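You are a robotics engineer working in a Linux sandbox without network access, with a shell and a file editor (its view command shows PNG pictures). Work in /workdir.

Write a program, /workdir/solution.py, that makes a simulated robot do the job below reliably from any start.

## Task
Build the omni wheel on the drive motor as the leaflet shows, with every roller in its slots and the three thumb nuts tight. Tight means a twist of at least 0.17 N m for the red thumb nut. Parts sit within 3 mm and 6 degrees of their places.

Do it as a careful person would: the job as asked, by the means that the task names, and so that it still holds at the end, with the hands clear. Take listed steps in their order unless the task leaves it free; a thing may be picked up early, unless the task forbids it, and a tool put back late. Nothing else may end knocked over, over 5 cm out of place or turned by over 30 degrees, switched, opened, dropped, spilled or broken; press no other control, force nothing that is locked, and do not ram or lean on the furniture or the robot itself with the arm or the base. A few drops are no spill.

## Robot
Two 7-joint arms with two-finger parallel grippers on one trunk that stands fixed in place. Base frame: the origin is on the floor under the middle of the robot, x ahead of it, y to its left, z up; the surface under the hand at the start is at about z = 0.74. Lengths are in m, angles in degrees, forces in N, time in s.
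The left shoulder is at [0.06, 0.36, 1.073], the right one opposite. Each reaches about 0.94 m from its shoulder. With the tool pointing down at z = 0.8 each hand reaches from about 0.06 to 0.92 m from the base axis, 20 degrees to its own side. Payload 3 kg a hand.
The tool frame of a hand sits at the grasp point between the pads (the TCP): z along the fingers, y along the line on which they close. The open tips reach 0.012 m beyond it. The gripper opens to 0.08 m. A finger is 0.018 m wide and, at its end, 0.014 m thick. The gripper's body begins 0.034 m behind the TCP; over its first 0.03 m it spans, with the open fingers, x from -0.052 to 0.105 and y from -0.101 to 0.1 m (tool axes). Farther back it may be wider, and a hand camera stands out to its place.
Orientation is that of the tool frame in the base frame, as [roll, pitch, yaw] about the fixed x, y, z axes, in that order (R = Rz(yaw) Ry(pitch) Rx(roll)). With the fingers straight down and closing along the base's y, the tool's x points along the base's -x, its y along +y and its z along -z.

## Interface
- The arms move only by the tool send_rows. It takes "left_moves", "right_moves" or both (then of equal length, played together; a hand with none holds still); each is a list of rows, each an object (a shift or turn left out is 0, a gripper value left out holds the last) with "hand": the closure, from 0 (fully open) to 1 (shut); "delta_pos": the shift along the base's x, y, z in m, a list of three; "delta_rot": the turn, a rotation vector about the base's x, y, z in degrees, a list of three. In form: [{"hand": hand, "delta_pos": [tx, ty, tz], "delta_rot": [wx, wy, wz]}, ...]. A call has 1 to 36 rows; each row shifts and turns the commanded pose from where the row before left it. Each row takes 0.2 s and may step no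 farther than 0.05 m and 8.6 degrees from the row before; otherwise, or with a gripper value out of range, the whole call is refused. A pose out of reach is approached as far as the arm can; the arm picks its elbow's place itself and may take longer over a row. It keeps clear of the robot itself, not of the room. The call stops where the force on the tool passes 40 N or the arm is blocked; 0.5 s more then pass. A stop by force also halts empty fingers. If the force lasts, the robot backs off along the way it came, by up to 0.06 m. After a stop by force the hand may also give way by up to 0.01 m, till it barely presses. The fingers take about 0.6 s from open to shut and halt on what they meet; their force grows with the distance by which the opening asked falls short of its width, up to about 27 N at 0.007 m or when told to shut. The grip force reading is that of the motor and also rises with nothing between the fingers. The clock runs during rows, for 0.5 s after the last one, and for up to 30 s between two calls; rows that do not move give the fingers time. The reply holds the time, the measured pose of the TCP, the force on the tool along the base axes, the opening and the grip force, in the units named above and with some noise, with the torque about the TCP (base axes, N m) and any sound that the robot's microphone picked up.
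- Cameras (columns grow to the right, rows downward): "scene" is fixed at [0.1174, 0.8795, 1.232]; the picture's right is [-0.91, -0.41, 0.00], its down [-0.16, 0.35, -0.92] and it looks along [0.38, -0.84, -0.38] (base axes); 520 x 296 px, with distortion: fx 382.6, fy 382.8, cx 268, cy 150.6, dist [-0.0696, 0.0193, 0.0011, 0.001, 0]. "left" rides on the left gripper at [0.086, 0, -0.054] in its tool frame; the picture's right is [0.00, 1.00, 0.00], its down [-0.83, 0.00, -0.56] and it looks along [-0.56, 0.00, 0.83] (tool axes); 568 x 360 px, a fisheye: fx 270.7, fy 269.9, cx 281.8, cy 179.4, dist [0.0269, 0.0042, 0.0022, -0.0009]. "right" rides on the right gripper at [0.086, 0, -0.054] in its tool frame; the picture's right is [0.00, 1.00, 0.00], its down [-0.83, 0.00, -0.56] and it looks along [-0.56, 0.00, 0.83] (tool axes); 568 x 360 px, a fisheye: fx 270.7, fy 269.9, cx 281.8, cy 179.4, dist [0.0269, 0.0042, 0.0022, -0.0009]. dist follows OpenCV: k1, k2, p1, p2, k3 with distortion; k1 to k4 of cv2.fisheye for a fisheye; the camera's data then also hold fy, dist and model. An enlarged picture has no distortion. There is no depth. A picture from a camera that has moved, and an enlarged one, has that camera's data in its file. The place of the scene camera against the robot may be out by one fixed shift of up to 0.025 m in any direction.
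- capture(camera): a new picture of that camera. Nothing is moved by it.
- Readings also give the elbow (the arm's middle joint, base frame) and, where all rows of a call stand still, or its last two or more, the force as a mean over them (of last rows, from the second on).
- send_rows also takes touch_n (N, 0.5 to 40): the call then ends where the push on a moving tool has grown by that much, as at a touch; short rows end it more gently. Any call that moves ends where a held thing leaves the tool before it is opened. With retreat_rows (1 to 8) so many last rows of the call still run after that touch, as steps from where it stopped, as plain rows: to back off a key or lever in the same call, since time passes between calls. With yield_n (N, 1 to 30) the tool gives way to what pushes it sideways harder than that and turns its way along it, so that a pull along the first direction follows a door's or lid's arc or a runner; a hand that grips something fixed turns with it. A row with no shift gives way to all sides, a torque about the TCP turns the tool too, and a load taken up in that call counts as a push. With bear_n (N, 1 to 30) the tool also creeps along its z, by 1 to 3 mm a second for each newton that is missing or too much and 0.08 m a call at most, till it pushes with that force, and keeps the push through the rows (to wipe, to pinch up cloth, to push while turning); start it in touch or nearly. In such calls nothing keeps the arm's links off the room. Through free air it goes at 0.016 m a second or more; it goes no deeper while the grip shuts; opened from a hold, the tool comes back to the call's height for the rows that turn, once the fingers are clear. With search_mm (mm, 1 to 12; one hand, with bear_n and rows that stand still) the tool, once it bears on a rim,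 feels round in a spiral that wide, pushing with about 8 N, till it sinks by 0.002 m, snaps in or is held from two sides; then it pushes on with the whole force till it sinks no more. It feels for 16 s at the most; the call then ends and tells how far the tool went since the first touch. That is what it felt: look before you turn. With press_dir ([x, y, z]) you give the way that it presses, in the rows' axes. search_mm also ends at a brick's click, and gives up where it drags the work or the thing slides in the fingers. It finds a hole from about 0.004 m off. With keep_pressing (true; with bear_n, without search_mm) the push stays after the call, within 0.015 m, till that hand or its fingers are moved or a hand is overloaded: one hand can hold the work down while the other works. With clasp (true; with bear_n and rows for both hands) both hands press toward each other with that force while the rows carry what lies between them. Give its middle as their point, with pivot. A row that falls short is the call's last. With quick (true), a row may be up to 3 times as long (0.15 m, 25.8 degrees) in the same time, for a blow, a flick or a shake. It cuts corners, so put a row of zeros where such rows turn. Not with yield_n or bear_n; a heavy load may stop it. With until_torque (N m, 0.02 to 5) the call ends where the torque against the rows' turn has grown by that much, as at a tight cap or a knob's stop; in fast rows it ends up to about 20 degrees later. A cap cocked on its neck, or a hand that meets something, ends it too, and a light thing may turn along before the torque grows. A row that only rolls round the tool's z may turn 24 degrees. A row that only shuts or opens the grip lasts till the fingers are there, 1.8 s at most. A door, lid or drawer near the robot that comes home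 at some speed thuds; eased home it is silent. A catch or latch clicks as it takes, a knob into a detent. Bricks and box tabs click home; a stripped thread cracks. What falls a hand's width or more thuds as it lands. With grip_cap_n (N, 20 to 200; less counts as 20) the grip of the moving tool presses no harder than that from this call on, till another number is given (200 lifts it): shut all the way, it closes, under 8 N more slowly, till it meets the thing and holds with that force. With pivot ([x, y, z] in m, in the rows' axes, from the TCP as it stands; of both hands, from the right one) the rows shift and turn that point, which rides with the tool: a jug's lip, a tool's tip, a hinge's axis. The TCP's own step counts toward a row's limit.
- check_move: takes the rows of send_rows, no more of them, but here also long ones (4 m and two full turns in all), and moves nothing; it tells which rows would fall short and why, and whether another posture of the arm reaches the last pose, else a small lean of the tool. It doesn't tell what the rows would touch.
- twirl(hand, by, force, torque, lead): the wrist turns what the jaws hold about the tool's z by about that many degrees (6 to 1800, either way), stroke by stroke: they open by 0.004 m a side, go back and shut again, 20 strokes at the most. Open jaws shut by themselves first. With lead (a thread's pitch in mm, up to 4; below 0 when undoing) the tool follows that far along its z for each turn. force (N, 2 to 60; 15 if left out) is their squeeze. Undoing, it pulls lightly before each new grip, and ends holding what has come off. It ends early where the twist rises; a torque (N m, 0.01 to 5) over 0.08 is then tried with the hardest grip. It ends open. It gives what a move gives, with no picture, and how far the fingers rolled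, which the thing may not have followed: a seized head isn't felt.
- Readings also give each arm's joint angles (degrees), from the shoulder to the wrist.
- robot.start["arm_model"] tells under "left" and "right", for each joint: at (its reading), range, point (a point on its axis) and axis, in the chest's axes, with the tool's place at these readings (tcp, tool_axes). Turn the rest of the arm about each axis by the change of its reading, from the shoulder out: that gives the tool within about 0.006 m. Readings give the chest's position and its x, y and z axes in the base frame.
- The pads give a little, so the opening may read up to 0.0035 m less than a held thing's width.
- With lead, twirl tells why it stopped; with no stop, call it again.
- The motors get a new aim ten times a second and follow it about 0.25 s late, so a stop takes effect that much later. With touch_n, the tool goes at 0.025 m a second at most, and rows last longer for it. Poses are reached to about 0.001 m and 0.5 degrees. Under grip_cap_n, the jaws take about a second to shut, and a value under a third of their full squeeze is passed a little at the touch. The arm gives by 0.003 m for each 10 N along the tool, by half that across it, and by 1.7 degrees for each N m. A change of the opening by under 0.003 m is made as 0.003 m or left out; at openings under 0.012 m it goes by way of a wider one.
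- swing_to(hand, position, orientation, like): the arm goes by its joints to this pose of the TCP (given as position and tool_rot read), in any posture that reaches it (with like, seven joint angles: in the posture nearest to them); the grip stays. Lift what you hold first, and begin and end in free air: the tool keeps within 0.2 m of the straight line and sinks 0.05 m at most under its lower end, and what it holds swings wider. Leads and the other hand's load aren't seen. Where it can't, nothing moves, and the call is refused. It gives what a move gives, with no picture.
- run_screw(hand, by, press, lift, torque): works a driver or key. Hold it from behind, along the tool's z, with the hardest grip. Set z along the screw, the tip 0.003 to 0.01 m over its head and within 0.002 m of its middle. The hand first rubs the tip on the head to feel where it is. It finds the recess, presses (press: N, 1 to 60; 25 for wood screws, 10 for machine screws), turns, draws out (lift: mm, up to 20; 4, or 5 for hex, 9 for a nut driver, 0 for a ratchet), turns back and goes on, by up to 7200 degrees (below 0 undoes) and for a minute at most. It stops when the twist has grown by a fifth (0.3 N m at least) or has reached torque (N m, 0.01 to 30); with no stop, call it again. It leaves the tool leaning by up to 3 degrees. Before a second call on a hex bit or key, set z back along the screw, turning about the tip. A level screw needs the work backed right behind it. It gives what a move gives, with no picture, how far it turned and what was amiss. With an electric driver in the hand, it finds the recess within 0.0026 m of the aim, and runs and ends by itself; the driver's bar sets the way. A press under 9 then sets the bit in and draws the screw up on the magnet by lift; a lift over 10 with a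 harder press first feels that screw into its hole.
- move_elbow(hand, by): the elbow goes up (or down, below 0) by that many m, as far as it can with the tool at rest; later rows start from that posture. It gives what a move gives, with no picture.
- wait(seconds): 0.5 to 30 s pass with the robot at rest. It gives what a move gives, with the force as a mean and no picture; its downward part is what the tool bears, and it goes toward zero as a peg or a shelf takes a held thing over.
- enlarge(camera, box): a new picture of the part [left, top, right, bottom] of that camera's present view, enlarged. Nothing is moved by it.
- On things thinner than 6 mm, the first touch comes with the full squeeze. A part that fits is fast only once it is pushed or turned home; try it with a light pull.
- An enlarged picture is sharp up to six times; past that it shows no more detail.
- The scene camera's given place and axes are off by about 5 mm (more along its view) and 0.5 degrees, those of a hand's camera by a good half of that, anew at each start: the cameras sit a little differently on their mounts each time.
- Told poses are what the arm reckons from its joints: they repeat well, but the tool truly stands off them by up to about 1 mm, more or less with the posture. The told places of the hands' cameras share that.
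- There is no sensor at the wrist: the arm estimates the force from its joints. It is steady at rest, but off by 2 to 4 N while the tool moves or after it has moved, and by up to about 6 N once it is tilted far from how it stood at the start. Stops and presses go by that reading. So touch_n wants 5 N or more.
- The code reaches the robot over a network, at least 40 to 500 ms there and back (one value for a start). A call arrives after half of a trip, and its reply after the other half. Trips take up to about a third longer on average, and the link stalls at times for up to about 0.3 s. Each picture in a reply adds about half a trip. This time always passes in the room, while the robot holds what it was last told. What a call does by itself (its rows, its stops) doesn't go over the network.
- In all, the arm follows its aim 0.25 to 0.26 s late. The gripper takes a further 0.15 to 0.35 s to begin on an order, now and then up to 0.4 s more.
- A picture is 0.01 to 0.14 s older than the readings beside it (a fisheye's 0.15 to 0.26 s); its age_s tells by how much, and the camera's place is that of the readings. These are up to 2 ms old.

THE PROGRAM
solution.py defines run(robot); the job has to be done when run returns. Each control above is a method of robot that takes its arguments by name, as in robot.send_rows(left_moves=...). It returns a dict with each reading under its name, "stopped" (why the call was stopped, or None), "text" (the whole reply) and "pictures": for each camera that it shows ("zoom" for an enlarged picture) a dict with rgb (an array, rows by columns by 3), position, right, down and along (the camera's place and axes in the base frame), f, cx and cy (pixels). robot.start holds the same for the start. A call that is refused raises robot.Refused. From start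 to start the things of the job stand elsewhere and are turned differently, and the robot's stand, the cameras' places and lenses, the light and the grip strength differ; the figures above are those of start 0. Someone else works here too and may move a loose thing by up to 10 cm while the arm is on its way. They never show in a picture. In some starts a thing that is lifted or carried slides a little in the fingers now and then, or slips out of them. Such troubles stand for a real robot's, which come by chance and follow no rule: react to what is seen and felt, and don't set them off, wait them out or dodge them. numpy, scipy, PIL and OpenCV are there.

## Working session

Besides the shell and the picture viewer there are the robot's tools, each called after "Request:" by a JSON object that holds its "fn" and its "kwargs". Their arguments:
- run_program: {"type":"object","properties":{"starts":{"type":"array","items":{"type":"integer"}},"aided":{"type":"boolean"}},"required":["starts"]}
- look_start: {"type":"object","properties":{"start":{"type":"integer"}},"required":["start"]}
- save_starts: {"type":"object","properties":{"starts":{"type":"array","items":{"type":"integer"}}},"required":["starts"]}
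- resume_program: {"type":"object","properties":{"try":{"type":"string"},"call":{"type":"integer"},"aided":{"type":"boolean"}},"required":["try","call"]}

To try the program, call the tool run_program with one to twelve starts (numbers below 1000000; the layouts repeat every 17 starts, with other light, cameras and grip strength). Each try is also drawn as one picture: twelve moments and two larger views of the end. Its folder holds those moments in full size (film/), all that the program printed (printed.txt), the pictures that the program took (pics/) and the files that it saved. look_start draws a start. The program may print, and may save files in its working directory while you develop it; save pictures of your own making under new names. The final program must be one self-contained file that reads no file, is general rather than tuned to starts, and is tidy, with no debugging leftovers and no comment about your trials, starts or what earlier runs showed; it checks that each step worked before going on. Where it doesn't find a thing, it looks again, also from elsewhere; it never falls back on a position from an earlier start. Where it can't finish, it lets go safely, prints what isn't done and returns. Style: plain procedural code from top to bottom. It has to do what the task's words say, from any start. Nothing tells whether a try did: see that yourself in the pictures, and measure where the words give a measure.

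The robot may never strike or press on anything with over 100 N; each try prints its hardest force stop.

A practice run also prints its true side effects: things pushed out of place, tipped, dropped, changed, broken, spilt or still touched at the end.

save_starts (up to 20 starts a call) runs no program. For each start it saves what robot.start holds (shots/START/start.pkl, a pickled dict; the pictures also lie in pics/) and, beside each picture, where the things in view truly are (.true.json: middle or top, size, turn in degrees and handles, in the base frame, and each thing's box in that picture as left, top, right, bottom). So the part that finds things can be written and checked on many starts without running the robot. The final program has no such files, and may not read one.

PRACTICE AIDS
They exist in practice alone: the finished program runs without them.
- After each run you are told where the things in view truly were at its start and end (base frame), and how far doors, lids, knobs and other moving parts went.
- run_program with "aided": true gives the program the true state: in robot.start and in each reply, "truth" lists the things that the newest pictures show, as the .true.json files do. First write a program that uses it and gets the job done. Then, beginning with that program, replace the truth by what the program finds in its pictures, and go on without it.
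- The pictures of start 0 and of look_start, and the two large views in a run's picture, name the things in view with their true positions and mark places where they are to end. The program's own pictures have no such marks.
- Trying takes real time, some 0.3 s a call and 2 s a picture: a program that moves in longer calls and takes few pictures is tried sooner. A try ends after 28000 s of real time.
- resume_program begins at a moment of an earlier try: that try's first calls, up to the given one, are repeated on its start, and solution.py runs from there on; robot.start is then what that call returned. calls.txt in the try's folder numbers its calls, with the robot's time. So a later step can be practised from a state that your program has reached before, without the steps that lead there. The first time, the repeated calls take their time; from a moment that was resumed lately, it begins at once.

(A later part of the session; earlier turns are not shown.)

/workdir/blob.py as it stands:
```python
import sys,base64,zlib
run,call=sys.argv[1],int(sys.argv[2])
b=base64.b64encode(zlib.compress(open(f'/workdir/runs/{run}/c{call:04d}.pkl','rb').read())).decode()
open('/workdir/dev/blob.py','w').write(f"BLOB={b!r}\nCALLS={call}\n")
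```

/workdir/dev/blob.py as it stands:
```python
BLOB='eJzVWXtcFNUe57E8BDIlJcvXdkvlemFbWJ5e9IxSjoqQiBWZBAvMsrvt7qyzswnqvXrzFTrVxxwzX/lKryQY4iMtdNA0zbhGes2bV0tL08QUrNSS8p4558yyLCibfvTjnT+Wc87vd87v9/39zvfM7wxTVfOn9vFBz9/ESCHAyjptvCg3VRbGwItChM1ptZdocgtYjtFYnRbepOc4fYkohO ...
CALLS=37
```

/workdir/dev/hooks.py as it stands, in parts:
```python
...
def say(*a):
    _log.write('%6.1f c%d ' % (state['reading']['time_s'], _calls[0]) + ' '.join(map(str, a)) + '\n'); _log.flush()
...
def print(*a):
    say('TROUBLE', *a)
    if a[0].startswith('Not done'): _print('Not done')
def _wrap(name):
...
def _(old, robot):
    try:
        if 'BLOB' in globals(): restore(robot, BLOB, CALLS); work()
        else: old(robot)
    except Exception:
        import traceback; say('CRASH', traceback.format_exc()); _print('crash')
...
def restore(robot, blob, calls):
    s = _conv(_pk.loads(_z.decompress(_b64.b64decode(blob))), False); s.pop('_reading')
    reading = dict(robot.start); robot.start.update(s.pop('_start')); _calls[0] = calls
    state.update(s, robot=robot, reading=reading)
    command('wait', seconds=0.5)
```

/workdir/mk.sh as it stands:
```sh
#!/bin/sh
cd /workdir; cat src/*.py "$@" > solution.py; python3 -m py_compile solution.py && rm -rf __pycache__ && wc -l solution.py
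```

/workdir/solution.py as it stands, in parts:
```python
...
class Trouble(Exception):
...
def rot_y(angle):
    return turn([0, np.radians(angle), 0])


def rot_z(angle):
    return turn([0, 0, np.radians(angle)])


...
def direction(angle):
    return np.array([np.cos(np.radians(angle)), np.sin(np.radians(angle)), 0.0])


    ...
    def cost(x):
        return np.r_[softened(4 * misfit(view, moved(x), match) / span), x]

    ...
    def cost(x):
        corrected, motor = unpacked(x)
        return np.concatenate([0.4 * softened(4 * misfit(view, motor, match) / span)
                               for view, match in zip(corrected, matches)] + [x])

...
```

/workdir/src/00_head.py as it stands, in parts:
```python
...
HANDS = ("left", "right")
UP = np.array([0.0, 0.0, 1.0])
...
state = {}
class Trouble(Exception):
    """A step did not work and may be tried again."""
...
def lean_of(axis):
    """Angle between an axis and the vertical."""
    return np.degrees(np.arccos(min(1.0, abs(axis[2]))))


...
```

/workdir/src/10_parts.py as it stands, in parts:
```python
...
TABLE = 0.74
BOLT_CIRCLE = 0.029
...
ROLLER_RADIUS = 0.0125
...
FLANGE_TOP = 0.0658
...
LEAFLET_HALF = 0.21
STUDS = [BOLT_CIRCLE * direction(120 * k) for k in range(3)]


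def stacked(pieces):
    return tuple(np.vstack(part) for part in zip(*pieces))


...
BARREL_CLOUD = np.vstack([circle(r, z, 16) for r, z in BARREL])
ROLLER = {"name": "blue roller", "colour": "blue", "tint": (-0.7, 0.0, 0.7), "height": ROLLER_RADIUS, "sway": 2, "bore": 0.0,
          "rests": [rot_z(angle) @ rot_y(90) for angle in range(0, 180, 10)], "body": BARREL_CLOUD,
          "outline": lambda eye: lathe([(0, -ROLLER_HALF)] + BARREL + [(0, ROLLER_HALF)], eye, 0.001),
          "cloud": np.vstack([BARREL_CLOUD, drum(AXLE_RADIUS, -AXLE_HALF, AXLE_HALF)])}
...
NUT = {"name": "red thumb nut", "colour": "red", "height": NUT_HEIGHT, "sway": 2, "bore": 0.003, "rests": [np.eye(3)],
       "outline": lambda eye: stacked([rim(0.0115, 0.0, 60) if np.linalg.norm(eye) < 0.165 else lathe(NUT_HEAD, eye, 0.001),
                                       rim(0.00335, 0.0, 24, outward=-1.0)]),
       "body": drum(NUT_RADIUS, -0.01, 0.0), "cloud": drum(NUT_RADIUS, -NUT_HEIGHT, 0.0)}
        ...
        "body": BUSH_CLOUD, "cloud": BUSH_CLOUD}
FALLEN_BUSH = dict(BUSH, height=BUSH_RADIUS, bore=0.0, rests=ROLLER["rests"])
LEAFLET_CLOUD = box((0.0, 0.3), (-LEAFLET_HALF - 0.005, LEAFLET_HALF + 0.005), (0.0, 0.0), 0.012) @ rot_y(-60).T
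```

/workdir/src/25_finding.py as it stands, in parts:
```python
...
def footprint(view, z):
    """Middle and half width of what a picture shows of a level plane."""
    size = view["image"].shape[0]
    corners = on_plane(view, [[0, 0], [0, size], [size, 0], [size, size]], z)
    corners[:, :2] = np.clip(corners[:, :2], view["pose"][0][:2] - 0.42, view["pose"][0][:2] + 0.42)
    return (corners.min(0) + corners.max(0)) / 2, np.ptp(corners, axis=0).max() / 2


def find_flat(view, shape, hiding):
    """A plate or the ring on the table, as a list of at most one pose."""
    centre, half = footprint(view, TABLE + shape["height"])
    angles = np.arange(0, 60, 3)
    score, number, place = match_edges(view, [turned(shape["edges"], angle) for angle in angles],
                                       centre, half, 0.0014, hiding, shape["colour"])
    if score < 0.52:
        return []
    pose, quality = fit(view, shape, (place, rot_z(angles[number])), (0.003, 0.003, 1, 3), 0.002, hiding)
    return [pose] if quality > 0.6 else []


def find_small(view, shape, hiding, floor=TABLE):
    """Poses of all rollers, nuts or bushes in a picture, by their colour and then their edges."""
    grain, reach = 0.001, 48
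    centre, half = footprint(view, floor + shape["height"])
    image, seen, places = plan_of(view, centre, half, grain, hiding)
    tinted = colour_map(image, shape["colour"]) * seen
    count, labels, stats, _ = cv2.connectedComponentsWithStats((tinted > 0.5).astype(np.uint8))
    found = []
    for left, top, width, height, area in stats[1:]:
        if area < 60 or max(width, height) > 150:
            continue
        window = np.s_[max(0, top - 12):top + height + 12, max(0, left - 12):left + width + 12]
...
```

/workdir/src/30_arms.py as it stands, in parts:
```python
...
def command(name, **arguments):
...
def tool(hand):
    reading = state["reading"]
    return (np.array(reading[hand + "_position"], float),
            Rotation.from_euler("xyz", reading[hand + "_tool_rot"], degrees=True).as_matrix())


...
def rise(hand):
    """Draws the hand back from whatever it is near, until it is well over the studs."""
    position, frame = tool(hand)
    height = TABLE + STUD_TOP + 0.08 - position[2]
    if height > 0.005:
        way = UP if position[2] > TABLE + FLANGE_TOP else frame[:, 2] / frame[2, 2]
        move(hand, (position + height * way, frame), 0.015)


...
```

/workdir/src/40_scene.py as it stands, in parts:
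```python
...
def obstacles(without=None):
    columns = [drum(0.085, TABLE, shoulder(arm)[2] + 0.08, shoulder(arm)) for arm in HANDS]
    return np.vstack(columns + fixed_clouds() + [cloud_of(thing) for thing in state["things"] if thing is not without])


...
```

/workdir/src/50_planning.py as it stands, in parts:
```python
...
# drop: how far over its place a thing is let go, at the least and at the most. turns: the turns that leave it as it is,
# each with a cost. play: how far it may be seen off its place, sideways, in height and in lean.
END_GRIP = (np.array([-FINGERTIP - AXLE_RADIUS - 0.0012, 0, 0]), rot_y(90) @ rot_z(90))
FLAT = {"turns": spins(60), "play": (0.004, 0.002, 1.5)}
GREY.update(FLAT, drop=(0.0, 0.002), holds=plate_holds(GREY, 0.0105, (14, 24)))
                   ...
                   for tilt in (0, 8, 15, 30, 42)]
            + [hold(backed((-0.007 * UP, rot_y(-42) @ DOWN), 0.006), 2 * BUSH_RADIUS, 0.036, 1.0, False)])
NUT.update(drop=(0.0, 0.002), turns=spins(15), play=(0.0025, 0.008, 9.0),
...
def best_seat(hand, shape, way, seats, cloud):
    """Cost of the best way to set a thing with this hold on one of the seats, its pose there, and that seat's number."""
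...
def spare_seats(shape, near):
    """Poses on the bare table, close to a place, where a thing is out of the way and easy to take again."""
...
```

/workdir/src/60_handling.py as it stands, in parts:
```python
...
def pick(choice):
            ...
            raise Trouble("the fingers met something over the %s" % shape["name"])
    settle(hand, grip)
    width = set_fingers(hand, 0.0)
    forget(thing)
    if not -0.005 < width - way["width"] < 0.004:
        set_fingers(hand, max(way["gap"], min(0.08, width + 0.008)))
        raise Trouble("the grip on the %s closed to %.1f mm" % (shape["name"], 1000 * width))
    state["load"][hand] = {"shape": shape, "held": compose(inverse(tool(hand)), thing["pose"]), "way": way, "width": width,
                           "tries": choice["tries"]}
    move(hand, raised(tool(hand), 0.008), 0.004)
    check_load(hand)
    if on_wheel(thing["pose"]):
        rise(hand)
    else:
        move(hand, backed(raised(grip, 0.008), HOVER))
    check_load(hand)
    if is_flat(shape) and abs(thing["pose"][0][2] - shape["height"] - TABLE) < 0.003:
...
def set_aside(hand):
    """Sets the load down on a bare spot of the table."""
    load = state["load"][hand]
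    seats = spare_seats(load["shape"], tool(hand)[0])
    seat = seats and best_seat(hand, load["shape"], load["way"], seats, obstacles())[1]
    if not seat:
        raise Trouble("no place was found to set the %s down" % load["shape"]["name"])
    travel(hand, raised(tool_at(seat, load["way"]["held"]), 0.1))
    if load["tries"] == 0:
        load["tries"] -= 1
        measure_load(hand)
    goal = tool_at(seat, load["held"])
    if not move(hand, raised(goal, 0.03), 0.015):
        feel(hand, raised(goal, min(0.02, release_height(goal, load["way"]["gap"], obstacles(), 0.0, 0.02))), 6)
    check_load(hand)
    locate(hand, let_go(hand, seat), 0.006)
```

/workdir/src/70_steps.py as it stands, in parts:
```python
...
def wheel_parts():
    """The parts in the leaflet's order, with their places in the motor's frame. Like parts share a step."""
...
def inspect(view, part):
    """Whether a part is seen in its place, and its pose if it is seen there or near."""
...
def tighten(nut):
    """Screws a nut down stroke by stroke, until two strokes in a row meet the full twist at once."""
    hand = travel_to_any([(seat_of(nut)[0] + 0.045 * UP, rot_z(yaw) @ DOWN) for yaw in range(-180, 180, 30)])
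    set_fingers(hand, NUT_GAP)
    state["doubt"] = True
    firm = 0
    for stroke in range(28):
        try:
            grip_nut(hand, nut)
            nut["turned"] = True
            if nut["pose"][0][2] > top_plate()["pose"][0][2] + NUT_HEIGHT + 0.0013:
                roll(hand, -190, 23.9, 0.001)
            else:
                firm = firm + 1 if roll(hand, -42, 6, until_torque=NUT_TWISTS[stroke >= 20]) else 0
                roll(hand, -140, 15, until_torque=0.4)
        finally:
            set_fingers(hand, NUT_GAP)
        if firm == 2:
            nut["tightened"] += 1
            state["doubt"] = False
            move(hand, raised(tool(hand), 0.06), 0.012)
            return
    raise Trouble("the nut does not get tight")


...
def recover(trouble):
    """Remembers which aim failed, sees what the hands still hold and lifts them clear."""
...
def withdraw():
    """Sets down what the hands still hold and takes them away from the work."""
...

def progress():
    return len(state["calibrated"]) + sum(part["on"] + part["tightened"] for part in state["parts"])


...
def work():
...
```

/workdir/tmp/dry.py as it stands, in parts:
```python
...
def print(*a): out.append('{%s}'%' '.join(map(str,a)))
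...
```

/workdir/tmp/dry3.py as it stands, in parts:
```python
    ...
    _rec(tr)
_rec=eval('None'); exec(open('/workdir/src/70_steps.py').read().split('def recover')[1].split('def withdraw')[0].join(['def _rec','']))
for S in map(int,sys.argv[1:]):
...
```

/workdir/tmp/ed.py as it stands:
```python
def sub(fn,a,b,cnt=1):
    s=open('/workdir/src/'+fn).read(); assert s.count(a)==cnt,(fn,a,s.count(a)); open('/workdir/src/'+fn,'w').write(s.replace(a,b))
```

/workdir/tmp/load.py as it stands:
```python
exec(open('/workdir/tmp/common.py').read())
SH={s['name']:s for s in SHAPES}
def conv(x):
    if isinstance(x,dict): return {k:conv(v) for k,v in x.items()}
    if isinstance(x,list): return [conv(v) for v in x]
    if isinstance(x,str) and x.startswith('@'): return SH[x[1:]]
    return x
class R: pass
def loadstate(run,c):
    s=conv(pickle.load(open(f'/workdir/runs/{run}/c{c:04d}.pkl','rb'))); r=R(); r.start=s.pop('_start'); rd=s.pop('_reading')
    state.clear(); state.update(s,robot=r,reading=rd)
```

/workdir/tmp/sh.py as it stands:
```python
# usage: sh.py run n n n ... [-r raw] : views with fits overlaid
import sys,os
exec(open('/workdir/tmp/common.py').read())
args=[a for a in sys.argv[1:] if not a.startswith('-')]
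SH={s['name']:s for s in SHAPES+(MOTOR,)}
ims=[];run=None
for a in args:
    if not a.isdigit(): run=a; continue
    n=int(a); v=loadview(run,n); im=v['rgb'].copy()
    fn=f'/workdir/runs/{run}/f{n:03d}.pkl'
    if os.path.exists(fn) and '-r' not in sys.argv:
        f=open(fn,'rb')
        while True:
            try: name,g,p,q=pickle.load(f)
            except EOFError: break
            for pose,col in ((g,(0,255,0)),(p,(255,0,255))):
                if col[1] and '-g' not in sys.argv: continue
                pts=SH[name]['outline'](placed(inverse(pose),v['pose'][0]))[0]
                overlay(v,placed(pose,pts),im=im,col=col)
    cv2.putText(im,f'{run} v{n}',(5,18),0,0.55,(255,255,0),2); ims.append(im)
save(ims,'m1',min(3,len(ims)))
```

```bash
cd /workdir; sed -i 's/rot_y(-42) @ DOWN), 0.006)/rot_y(68) @ DOWN), 0.006)/' src/50_planning.py; python3 - <<'E'
exec(open('/workdir/tmp/ed.py').read())
sub('30_arms.py','way = UP if position[2] > TABLE + FLANGE_TOP else','way = UP if position[2] > TABLE + FLANGE_TOP or lean_of(frame[:, 2]) > 50 else')
E
python3 tmp/t3.py
```

```text
020_start18 [321.  49.] ['brR5.0', 'brR5.1', 'brR5.4', 'brR5.4', 'brR5.2', 'brR5.0']
020_start19 [355.  -5.] ['brR5.1', 'brR5.1', 'brR5.2', 'brR5.2', 'brR5.1', 'brR5.0']
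020_start21 [383.  -3.] ['blR1.6', 'brR4.9', 'brR5.0', 'brR5.1', 'brR5.0', 'brR5.0']
020_start23 [666.  44.] ['--', '--', '--', '--', '--', '--']
020_start24 [338.  25.] ['blR2.3', 'blR2.3', 'brR5.1', 'brR5.5', 'brR5.0', 'brL6.8']
020_start25 [265. 129.] ['meL3.0', 'brL4.9', 'reL2.3', 'brL5.1', 'meL3.0', 'meL3.0']
020_start27 [391. 119.] ['brR5.5', '--', 'brR5.8', 'brL5.3', 'brL5.5', 'blL2.9']
020_start28 [362. 409.] ['brL5.1', 'brL5.0', 'brL5.1', 'brL5.2', '--', 'brL5.4']
020_start29 [526. 165.] ['reL2.6', 'reL2.6', 'reL2.6', 'reL2.6', 'reL2.6', 'reL2.6']
020_start30 [290. 492.] ['brL5.5', 'brL5.2', 'brL5.4', 'brL5.6', '--', '--']
020_start31 [328. -77.] ['brR4.9', 'brR4.7', 'brR5.1', 'brR5.6', 'brR5.0', 'reR2.0']
020_start32 [ 370. -126.] ['brR5.4', 'blR1.8', 'brR5.3', 'brR5.2', 'brR5.0', 'brR5.4']
```

```bash
cd /workdir; sed -n '1p;72,76p' runs/021_start32/calls.txt; tail -1 runs/021_start32/calls.txt; cat > dev/stop.py <<'E'


_adv = advance
def advance():
    return _adv() or bool(state['parts'][0]['on'])
E
python3 blob.py 020_start32 37; ./mk.sh dev/hooks.py dev/blob.py dev/stop.py
```

```text
1 1.4 s send_rows
72 120.8 s send_rows
73 121.9 s wait
74 122.0 s enlarge
75 126.9 s swing_to
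76 129.1 s swing_to
257 378.8 s enlarge
1800 solution.py
```

Request:
{"fn": "resume_program", "kwargs": {"try": "021_start32", "call": 74}}

```text
start 32: the program ran to its end; ended at 247 s after 75 calls; force stops 0; side effects: none; picture: runs/022_start32/film.png
truly, at the start (base frame, m): drive motor middle [0.461, 0.073, 0.806], turned -88.0 degrees; brass bush middle [0.357, -0.135, 0.762], turned 36.0 degrees; grey star plate middle [0.36, 0.249, 0.746], turned -70.0 degrees; orange star plate middle [0.558, 0.268, 0.754], turned -95.0 degrees; white star plate middle [0.371, 0.487, 0.744], turned 123.0 degrees; clamp ring middle [0.315, 0.015, 0.743], turned -80.0 degrees; blue roller middle [0.25, 0.019, 0.752], turned -81.0 degrees; blue roller middle [0.645, -0.124, 0.752], turned -164.0 degrees; blue roller middle [0.35, -0.343, 0.752], turned -141.0 degrees; blue roller middle [0.438, -0.341, 0.758], turned -30.0 degrees; blue roller middle [0.292, -0.065, 0.752], turned 39.0 degrees; blue roller middle [0.684, -0.189, 0.752], turned -9.0 degrees; blue roller middle [0.427, -0.102, 0.758], turned 93.0 degrees; blue roller middle [0.597, 0.088, 0.752], turned -32.0 degrees; blue roller middle [0.312, -0.263, 0.752], turned -126.0 degrees; blue roller middle [0.578, 0.026, 0.752], turned 178.0 degrees
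truly, at the end (base frame, m): drive motor middle [0.461, 0.073, 0.806], turned -88.0 degrees; brass bush middle [0.461, 0.073, 0.828], turned 75.0 degrees; grey star plate middle [0.36, 0.249, 0.746], turned -70.0 degrees; orange star plate middle [0.558, 0.268, 0.754], turned -95.0 degrees; white star plate middle [0.371, 0.487, 0.744], turned 123.0 degrees; clamp ring middle [0.315, 0.015, 0.743], turned -80.0 degrees; blue roller middle [0.25, 0.019, 0.752], turned -81.0 degrees; blue roller middle [0.645, -0.124, 0.752], turned -164.0 degrees; blue roller middle [0.35, -0.343, 0.752], turned -141.0 degrees; blue roller middle [0.438, -0.341, 0.758], turned -30.0 degrees; blue roller middle [0.292, -0.065, 0.752], turned 39.0 degrees; blue roller middle [0.684, -0.189, 0.752], turned -9.0 degrees; blue roller middle [0.427, -0.102, 0.758], turned 93.0 degrees; blue roller middle [0.597, 0.088, 0.752], turned -32.0 degrees; blue roller middle [0.312, -0.263, 0.752], turned -126.0 degrees; blue roller middle [0.578, 0.026, 0.752], turned 178.0 degrees
```

```bash
cd /workdir; sed -E 's/  +/ /g' runs/022_start32/log.txt | cut -c1-140; N=$(ls runs/022_start32/v*.pkl | wc -l); python3 tmp/sh.py 022_start32 3 4 5 6 7 8; python3 -c "
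import cv2;a=cv2.imread('/workdir/tmp/m1.png');cv2.imwrite('/workdir/tmp/m1.png',cv2.resize(a,None,fx=0.6,fy=0.6,interpolation=cv2.INTER_AREA))"
```

```text
 123.2 c38 SEARCH
 133.6 c45 note v0 lacking [('metal', 1), ('blue', 11), ('red', 2), ('brass', 1)] loose 5
 150.8 c52 note v1 lacking [('blue', 2)] loose 18
 162.1 c56 note v2 lacking [] loose 20
 162.1 c56 PICK-ASIDE brass bush right cost 5.26 [ 363.1 -180.8 752.3] d 273 lean 22 yaw 82 w 0.0248 [ 35. 19. 0. 152. 110. 17. -156.]
 179.3 c60 fit v3 brass bush q=0.88 [-1.1 -1.8 0.2] mm [ 0.1 -0. -0.2] deg
 182.5 c63 fit v4 brass bush q=0.81 [-0.3 0.2 0.2] mm [-0. 0. -0.] deg
 185.2 c64 feel [0.3 0.5 0.7] mm [ 0.3 -0.3 0.1] deg F [2.3, -1.5, 3.0]
 188.8 c68 shut 0.0237 29.2 [3.1, -0.9, 2.9]
 191.4 c70 SET_ASIDE
 196.9 c73 fit v5 brass bush q=1.00 [-0.2 -0. 0.3] mm [-0.1 -0.3 -0. ] deg
 201.1 c75 feel [-0.8 -0.6 0.3] mm [-0.1 -0.1 -0.1] deg F [0.7, 0.6, 1.9]
 205.8 c80 fit v6 brass bush q=1.00 [-0.5 -0.5 -0.2] mm [-2.2 0.6 -0. ] deg
 205.8 c80 PICK brass bush right cost 3.68 [ 478.5 -424. 783.8] d 498 lean 2 yaw 30 w 0.0248 [-10. 17. 0. 150. -10. 13. -30.]
 210.6 c84 fit v7 brass bush q=0.97 [-0.8 -0.8 1.9] mm [ 2.2 -0.6 -3.4] deg
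 213.5 c87 fit v8 brass bush q=0.97 [-1.1 -0.7 0.9] mm [ 0. -0.1 20.1] deg
 216.1 c88 feel [ 0.6 0.5 -0.1] mm [ 0.1 0.1 -0.2] deg F [2.6, -1.1, 1.6]
 218.9 c91 shut 0.0237 28.5 [0.9, 0.3, 1.9]
 225.8 c96 fit v9 brass bush q=0.97 [ 0.1 0.9 -2.1] mm [ 0.5 0.1 -0. ] deg
 225.8 c96 fit v9 drive motor q=0.85 [-1.2 0.2 -0.1] mm [-0.2 -0. -0.2] deg
 228.4 c99 fit v10 brass bush q=0.99 [-0.1 0.1 0. ] mm [-0.3 -0.1 -0. ] deg
 230.3 c100 feel [-0.3 -0.2 0.3] mm [-0.1 -0. -0.2] deg F [2.1, 2.5, 2.4]
 235.4 c104 feel [0.2 0.2 0. ] mm [ 0. -0.3 0.1] deg F [1.3, 0.2, 1.2]
 235.4 c104 lowered load-seat [ 0.2 0.2 29. ] mm [ 0. -0.3 0.1] deg held [-1.3 -0. 1.7] mm [-0.4 -0.4 -0.2] deg
 240.1 c109 fit v11 brass bush q=1.00 [-0.2 0.2 0.8] mm [0.1 0.1 0. ] deg
 240.1 c109 WITHDRAW
```

View /workdir/tmp/m1.png

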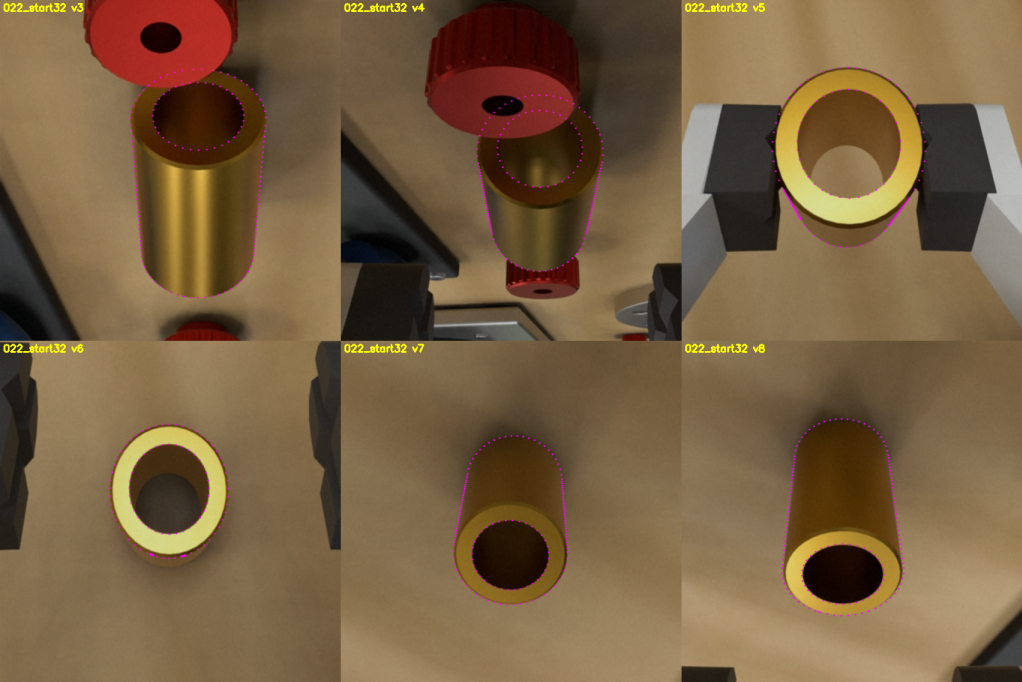

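```bash
cd /workdir; python3 - <<'E'
exec(open('/workdir/tmp/ed.py').read())
s=open('src/70_steps.py').read()
i=s.index('def progress():')
s=s[:i]+'''def build():
    """Works on until the job is done or many attempts in a row have brought nothing; tells whether it is done."""
    best, idle = 0, 0
    while idle < 40:
        try:
            if advance():
                return True
        except Trouble as trouble:
            recover(trouble)
        progress = len(state["calibrated"]) + sum(part["on"] + part["tightened"] for part in state["parts"])
        idle += 1
        if progress > best:
            best, idle, state["failed"] = progress, 0, []
    return False


def run(robot):
    state.update({"robot": robot, "reading": robot.start, "mount": {hand: np.zeros(6) for hand in HANDS}, "calibrated": [],
                  "motor": None, "leaflet": None, "parts": wheel_parts(), "things": [], "bare": [], "unfound": 0,
                  "load": {hand: None for hand in HANDS}, "doubt": False, "failed": [], "trouble at": None})
    state["aim"] = ("right", tool("right"))
    rows = [{"delta_pos": [0.0, 0.0, 0.04]}] * 4
    command("send_rows", left_moves=rows, right_moves=rows)
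    done = build()
    withdraw()
    if done:
        print("The wheel is built and its three nuts are tight.")
    else:
        undone = [part["shape"]["name"] + (" (not tight)" if part["on"] else "") for part in state["parts"]
                  if not part["on"] or (part["shape"] is NUT and not part["tightened"])]
        print("Not done:", ", ".join(undone) or "the last check of the wheel")
'''
open('src/70_steps.py','w').write(s)
sub('60_handling.py','''                           "tries": choice["tries"]}''','''                           "tries": choice["tries"], "origin": thing["pose"]}''')
sub('60_handling.py','''    """Sets the load down on a bare spot of the table."""
    load = state["load"][hand]
    seats = spare_seats(load["shape"], tool(hand)[0])
    seat = seats and best_seat(hand, load["shape"], load["way"], seats, obstacles())[1]
    if not seat:
        raise Trouble("no place was found to set the %s down" % load["shape"]["name"])
''','''    """Sets the load down on a bare spot of the table, or else where it came from."""
    load = state["load"][hand]
    seats = spare_seats(load["shape"], tool(hand)[0])
    seat = (seats and best_seat(hand, load["shape"], load["way"], seats, obstacles())[1]) or load["origin"]
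''')
sub('25_finding.py','def find_small(view, shape, hiding, floor=TABLE):','def find_small(view, shape, hiding):')
sub('25_finding.py','footprint(view, floor + shape["height"])','footprint(view, TABLE + shape["height"])')
h=open('dev/hooks.py').read().replace("restore(robot, BLOB, CALLS); work()","restore(robot, BLOB, CALLS); build(); withdraw()").replace("    say('TROUBLE', *a)\n","    say('TROUBLE' if not a[0].startswith('The wheel') else '', *a)\n")
open('dev/hooks.py','w').write(h)
E
grep -n "work\b\|work(" tmp/dry.py | grep -v workdir; cat > tmp/t4.py <<'E'
exec(open('/workdir/tmp/load.py').read())
import os
bad=0;tot=0
for d in sorted(glob.glob('/workdir/runs/020*')):
    run=os.path.basename(d)
    for fn in sorted(glob.glob(d+'/f[0-9]*.pkl')):
        n=int(os.path.basename(fn)[1:4]); f=open(fn,'rb'); v=None
        while True:
            try: name,g,p,q=pickle.load(f)
            except EOFError: break
            if name not in ('blue roller','brass bush','red thumb nut') or g[0][2]<0.8: continue
            if v is None: v=pickle.load(open(f'{d}/v{n:03d}.pkl','rb'))
            if v['state']['load'][v['side']] or (name=='red thumb nut' and np.linalg.norm(g[0]-v['pose'][0])<0.15): continue
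            refit=lambda *a:(p,q); seat_of=lambda part:g
            ok,pose=inspect(v,{'shape':SH[name]}); tot+=1
            if not ok and pose is not None: print(run,n,name,round(q,2),(p[0]-g[0])*1000)
print(tot)
E
python3 tmp/t4.py; python3 tmp/dry.py 1 13 2>&1 | cut -c1-420
```

```text
020_start19 55 blue roller 0.91 [-1.85 -1.56 -0.5 ]
584
1 46s swings 73 (search 0 bare 130) brL3.8/0 [aside 126]blL2.3/8 grL2.4/14 blL1.6/0 blL2.0/0 blL2.0/0 blL2.0/8 blL2.2/0 blL2.3/0 orL1.9/0 blL2.3/0 blL2.4/18 blL2.5/18 blL2.6/0 blR2.6/0 [aside 157]blR2.1/0 blR2.7/18 whL3.2/0 meL2.5/15 reL2.0/0 reL2.4/15 reL2.8/24 {The wheel is built and its three nuts are tight.}
13 45s swings 87 (search 0 bare 181) [aside 357]brL4.7/68 brL4.4/15 [aside 169]blL2.7/33 grL2.9/23 blL1.6/8 blL1.9/0 blL2.0/0 blL2.2/0 blL2.4/0 blL3.1/18 orL2.0/0 blR2.6/0 blR2.7/18 blR3.0/30 blR2.9/30 blR3.4/30 blR4.1/18 whL3.3/0 meL2.6/15 reL2.2/0 reL2.5/0 reL3.4/24 {The wheel is built and its three nuts are tight.}
```

```bash
cd /workdir; sed -i 's/0.006), 2 \* BUSH_RADIUS, 0.036, 1.0, False)\])/0.006), 2 * BUSH_RADIUS, 0.036, 2.5, False)])/' src/50_planning.py; python3 - <<'E'
exec(open('/workdir/tmp/ed.py').read())
sub('50_planning.py','''# each with a cost. play: how far it may be seen off its place, sideways, in height and in lean.
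''','''# each with a cost. play: how far it may be seen off its place, sideways, in height and in lean.
# The bush's last hold serves to stand it up when it has fallen over.
''')
sub('10_parts.py','''ROLLER = {"name": "blue roller", "colour": "blue", "tint": (-0.7, 0.0, 0.7), "height": ROLLER_RADIUS, "sway": 2, "bore": 0.0,
          "rests": [rot_z(angle) @ rot_y(90) for angle in range(0, 180, 10)], "body": BARREL_CLOUD,
''','''LYING = [rot_z(angle) @ rot_y(90) for angle in range(0, 180, 10)]
ROLLER = {"name": "blue roller", "colour": "blue", "tint": (-0.7, 0.0, 0.7), "height": ROLLER_RADIUS, "sway": 2,
          "bore": 0.0, "rests": LYING, "body": BARREL_CLOUD,
''')
sub('10_parts.py','rests=ROLLER["rests"])','rests=LYING)')
sub('10_parts.py','''STUDS = [BOLT_CIRCLE * direction(120 * k) for k in range(3)]

''','''STUDS = [BOLT_CIRCLE * direction(120 * k) for k in range(3)]

# A shape is a dict. outline(eye): the edges that an eye at this place in the shape's frame sees. cloud: points on its hull.
# height: that of its frame over the table. sway: how far it may lean there. rests: the ways in which it may lie.

''')
sub('70_steps.py','''    """Screws a nut down stroke by stroke, until two strokes in a row meet the full twist at once."""''',
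'''    """Screws a nut down stroke by stroke, until two strokes in a row meet the twist at once.

    Every stroke goes on as far as the grip holds. A grip that keeps slipping is asked for the smaller twist.
    """''')
E
./mk.sh; python3 -m pyflakes solution.py 2>&1 | head; awk 'length>128{print FILENAME":"FNR": "length}' solution.py; python3 - <<'E'
import ast,re
src=open('/workdir/solution.py').read(); t=ast.parse(src)
names=[n.name for n in t.body if isinstance(n,ast.FunctionDef)]+[x.id for n in t.body if isinstance(n,ast.Assign) for x in n.targets if isinstance(x,ast.Name)]
print('unused',[n for n in names if len(re.findall(r'\b'+n+r'\b',src))<2])
E
grep -n "#" solution.py | grep -v -- "-----"; tail -3 solution.py
```

```text
1690 solution.py
python3.13: No module named pyflakes
solution.py:253: 133
solution.py:395: 129
solution.py:710: 132
solution.py:719: 130
solution.py:880: 131
solution.py:934: 132
solution.py:1494: 129
unused ['run']
120:# A shape is a dict. outline(eye): the edges that an eye at this place in the shape's frame sees. cloud: points on its hull.
121:# height: that of its frame over the table. sway: how far it may lean there. rests: the ways in which it may lie.
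1091:# drop: how far over its place a thing is let go, at the least and at the most. turns: the turns that leave it as it is,
1092:# each with a cost. play: how far it may be seen off its place, sideways, in height and in lean.
1093:# The bush's last hold serves to stand it up when it has fallen over.
        undone = [part["shape"]["name"] + (" (not tight)" if part["on"] else "") for part in state["parts"]
                  if not part["on"] or (part["shape"] is NUT and not part["tightened"])]
        print("Not done:", ", ".join(undone) or "the last check of the wheel")
```

```bash
cd /workdir; cp solution.py tmp/clean_v1.py; ./mk.sh dev/hooks.py
```

```text
1801 solution.py
```

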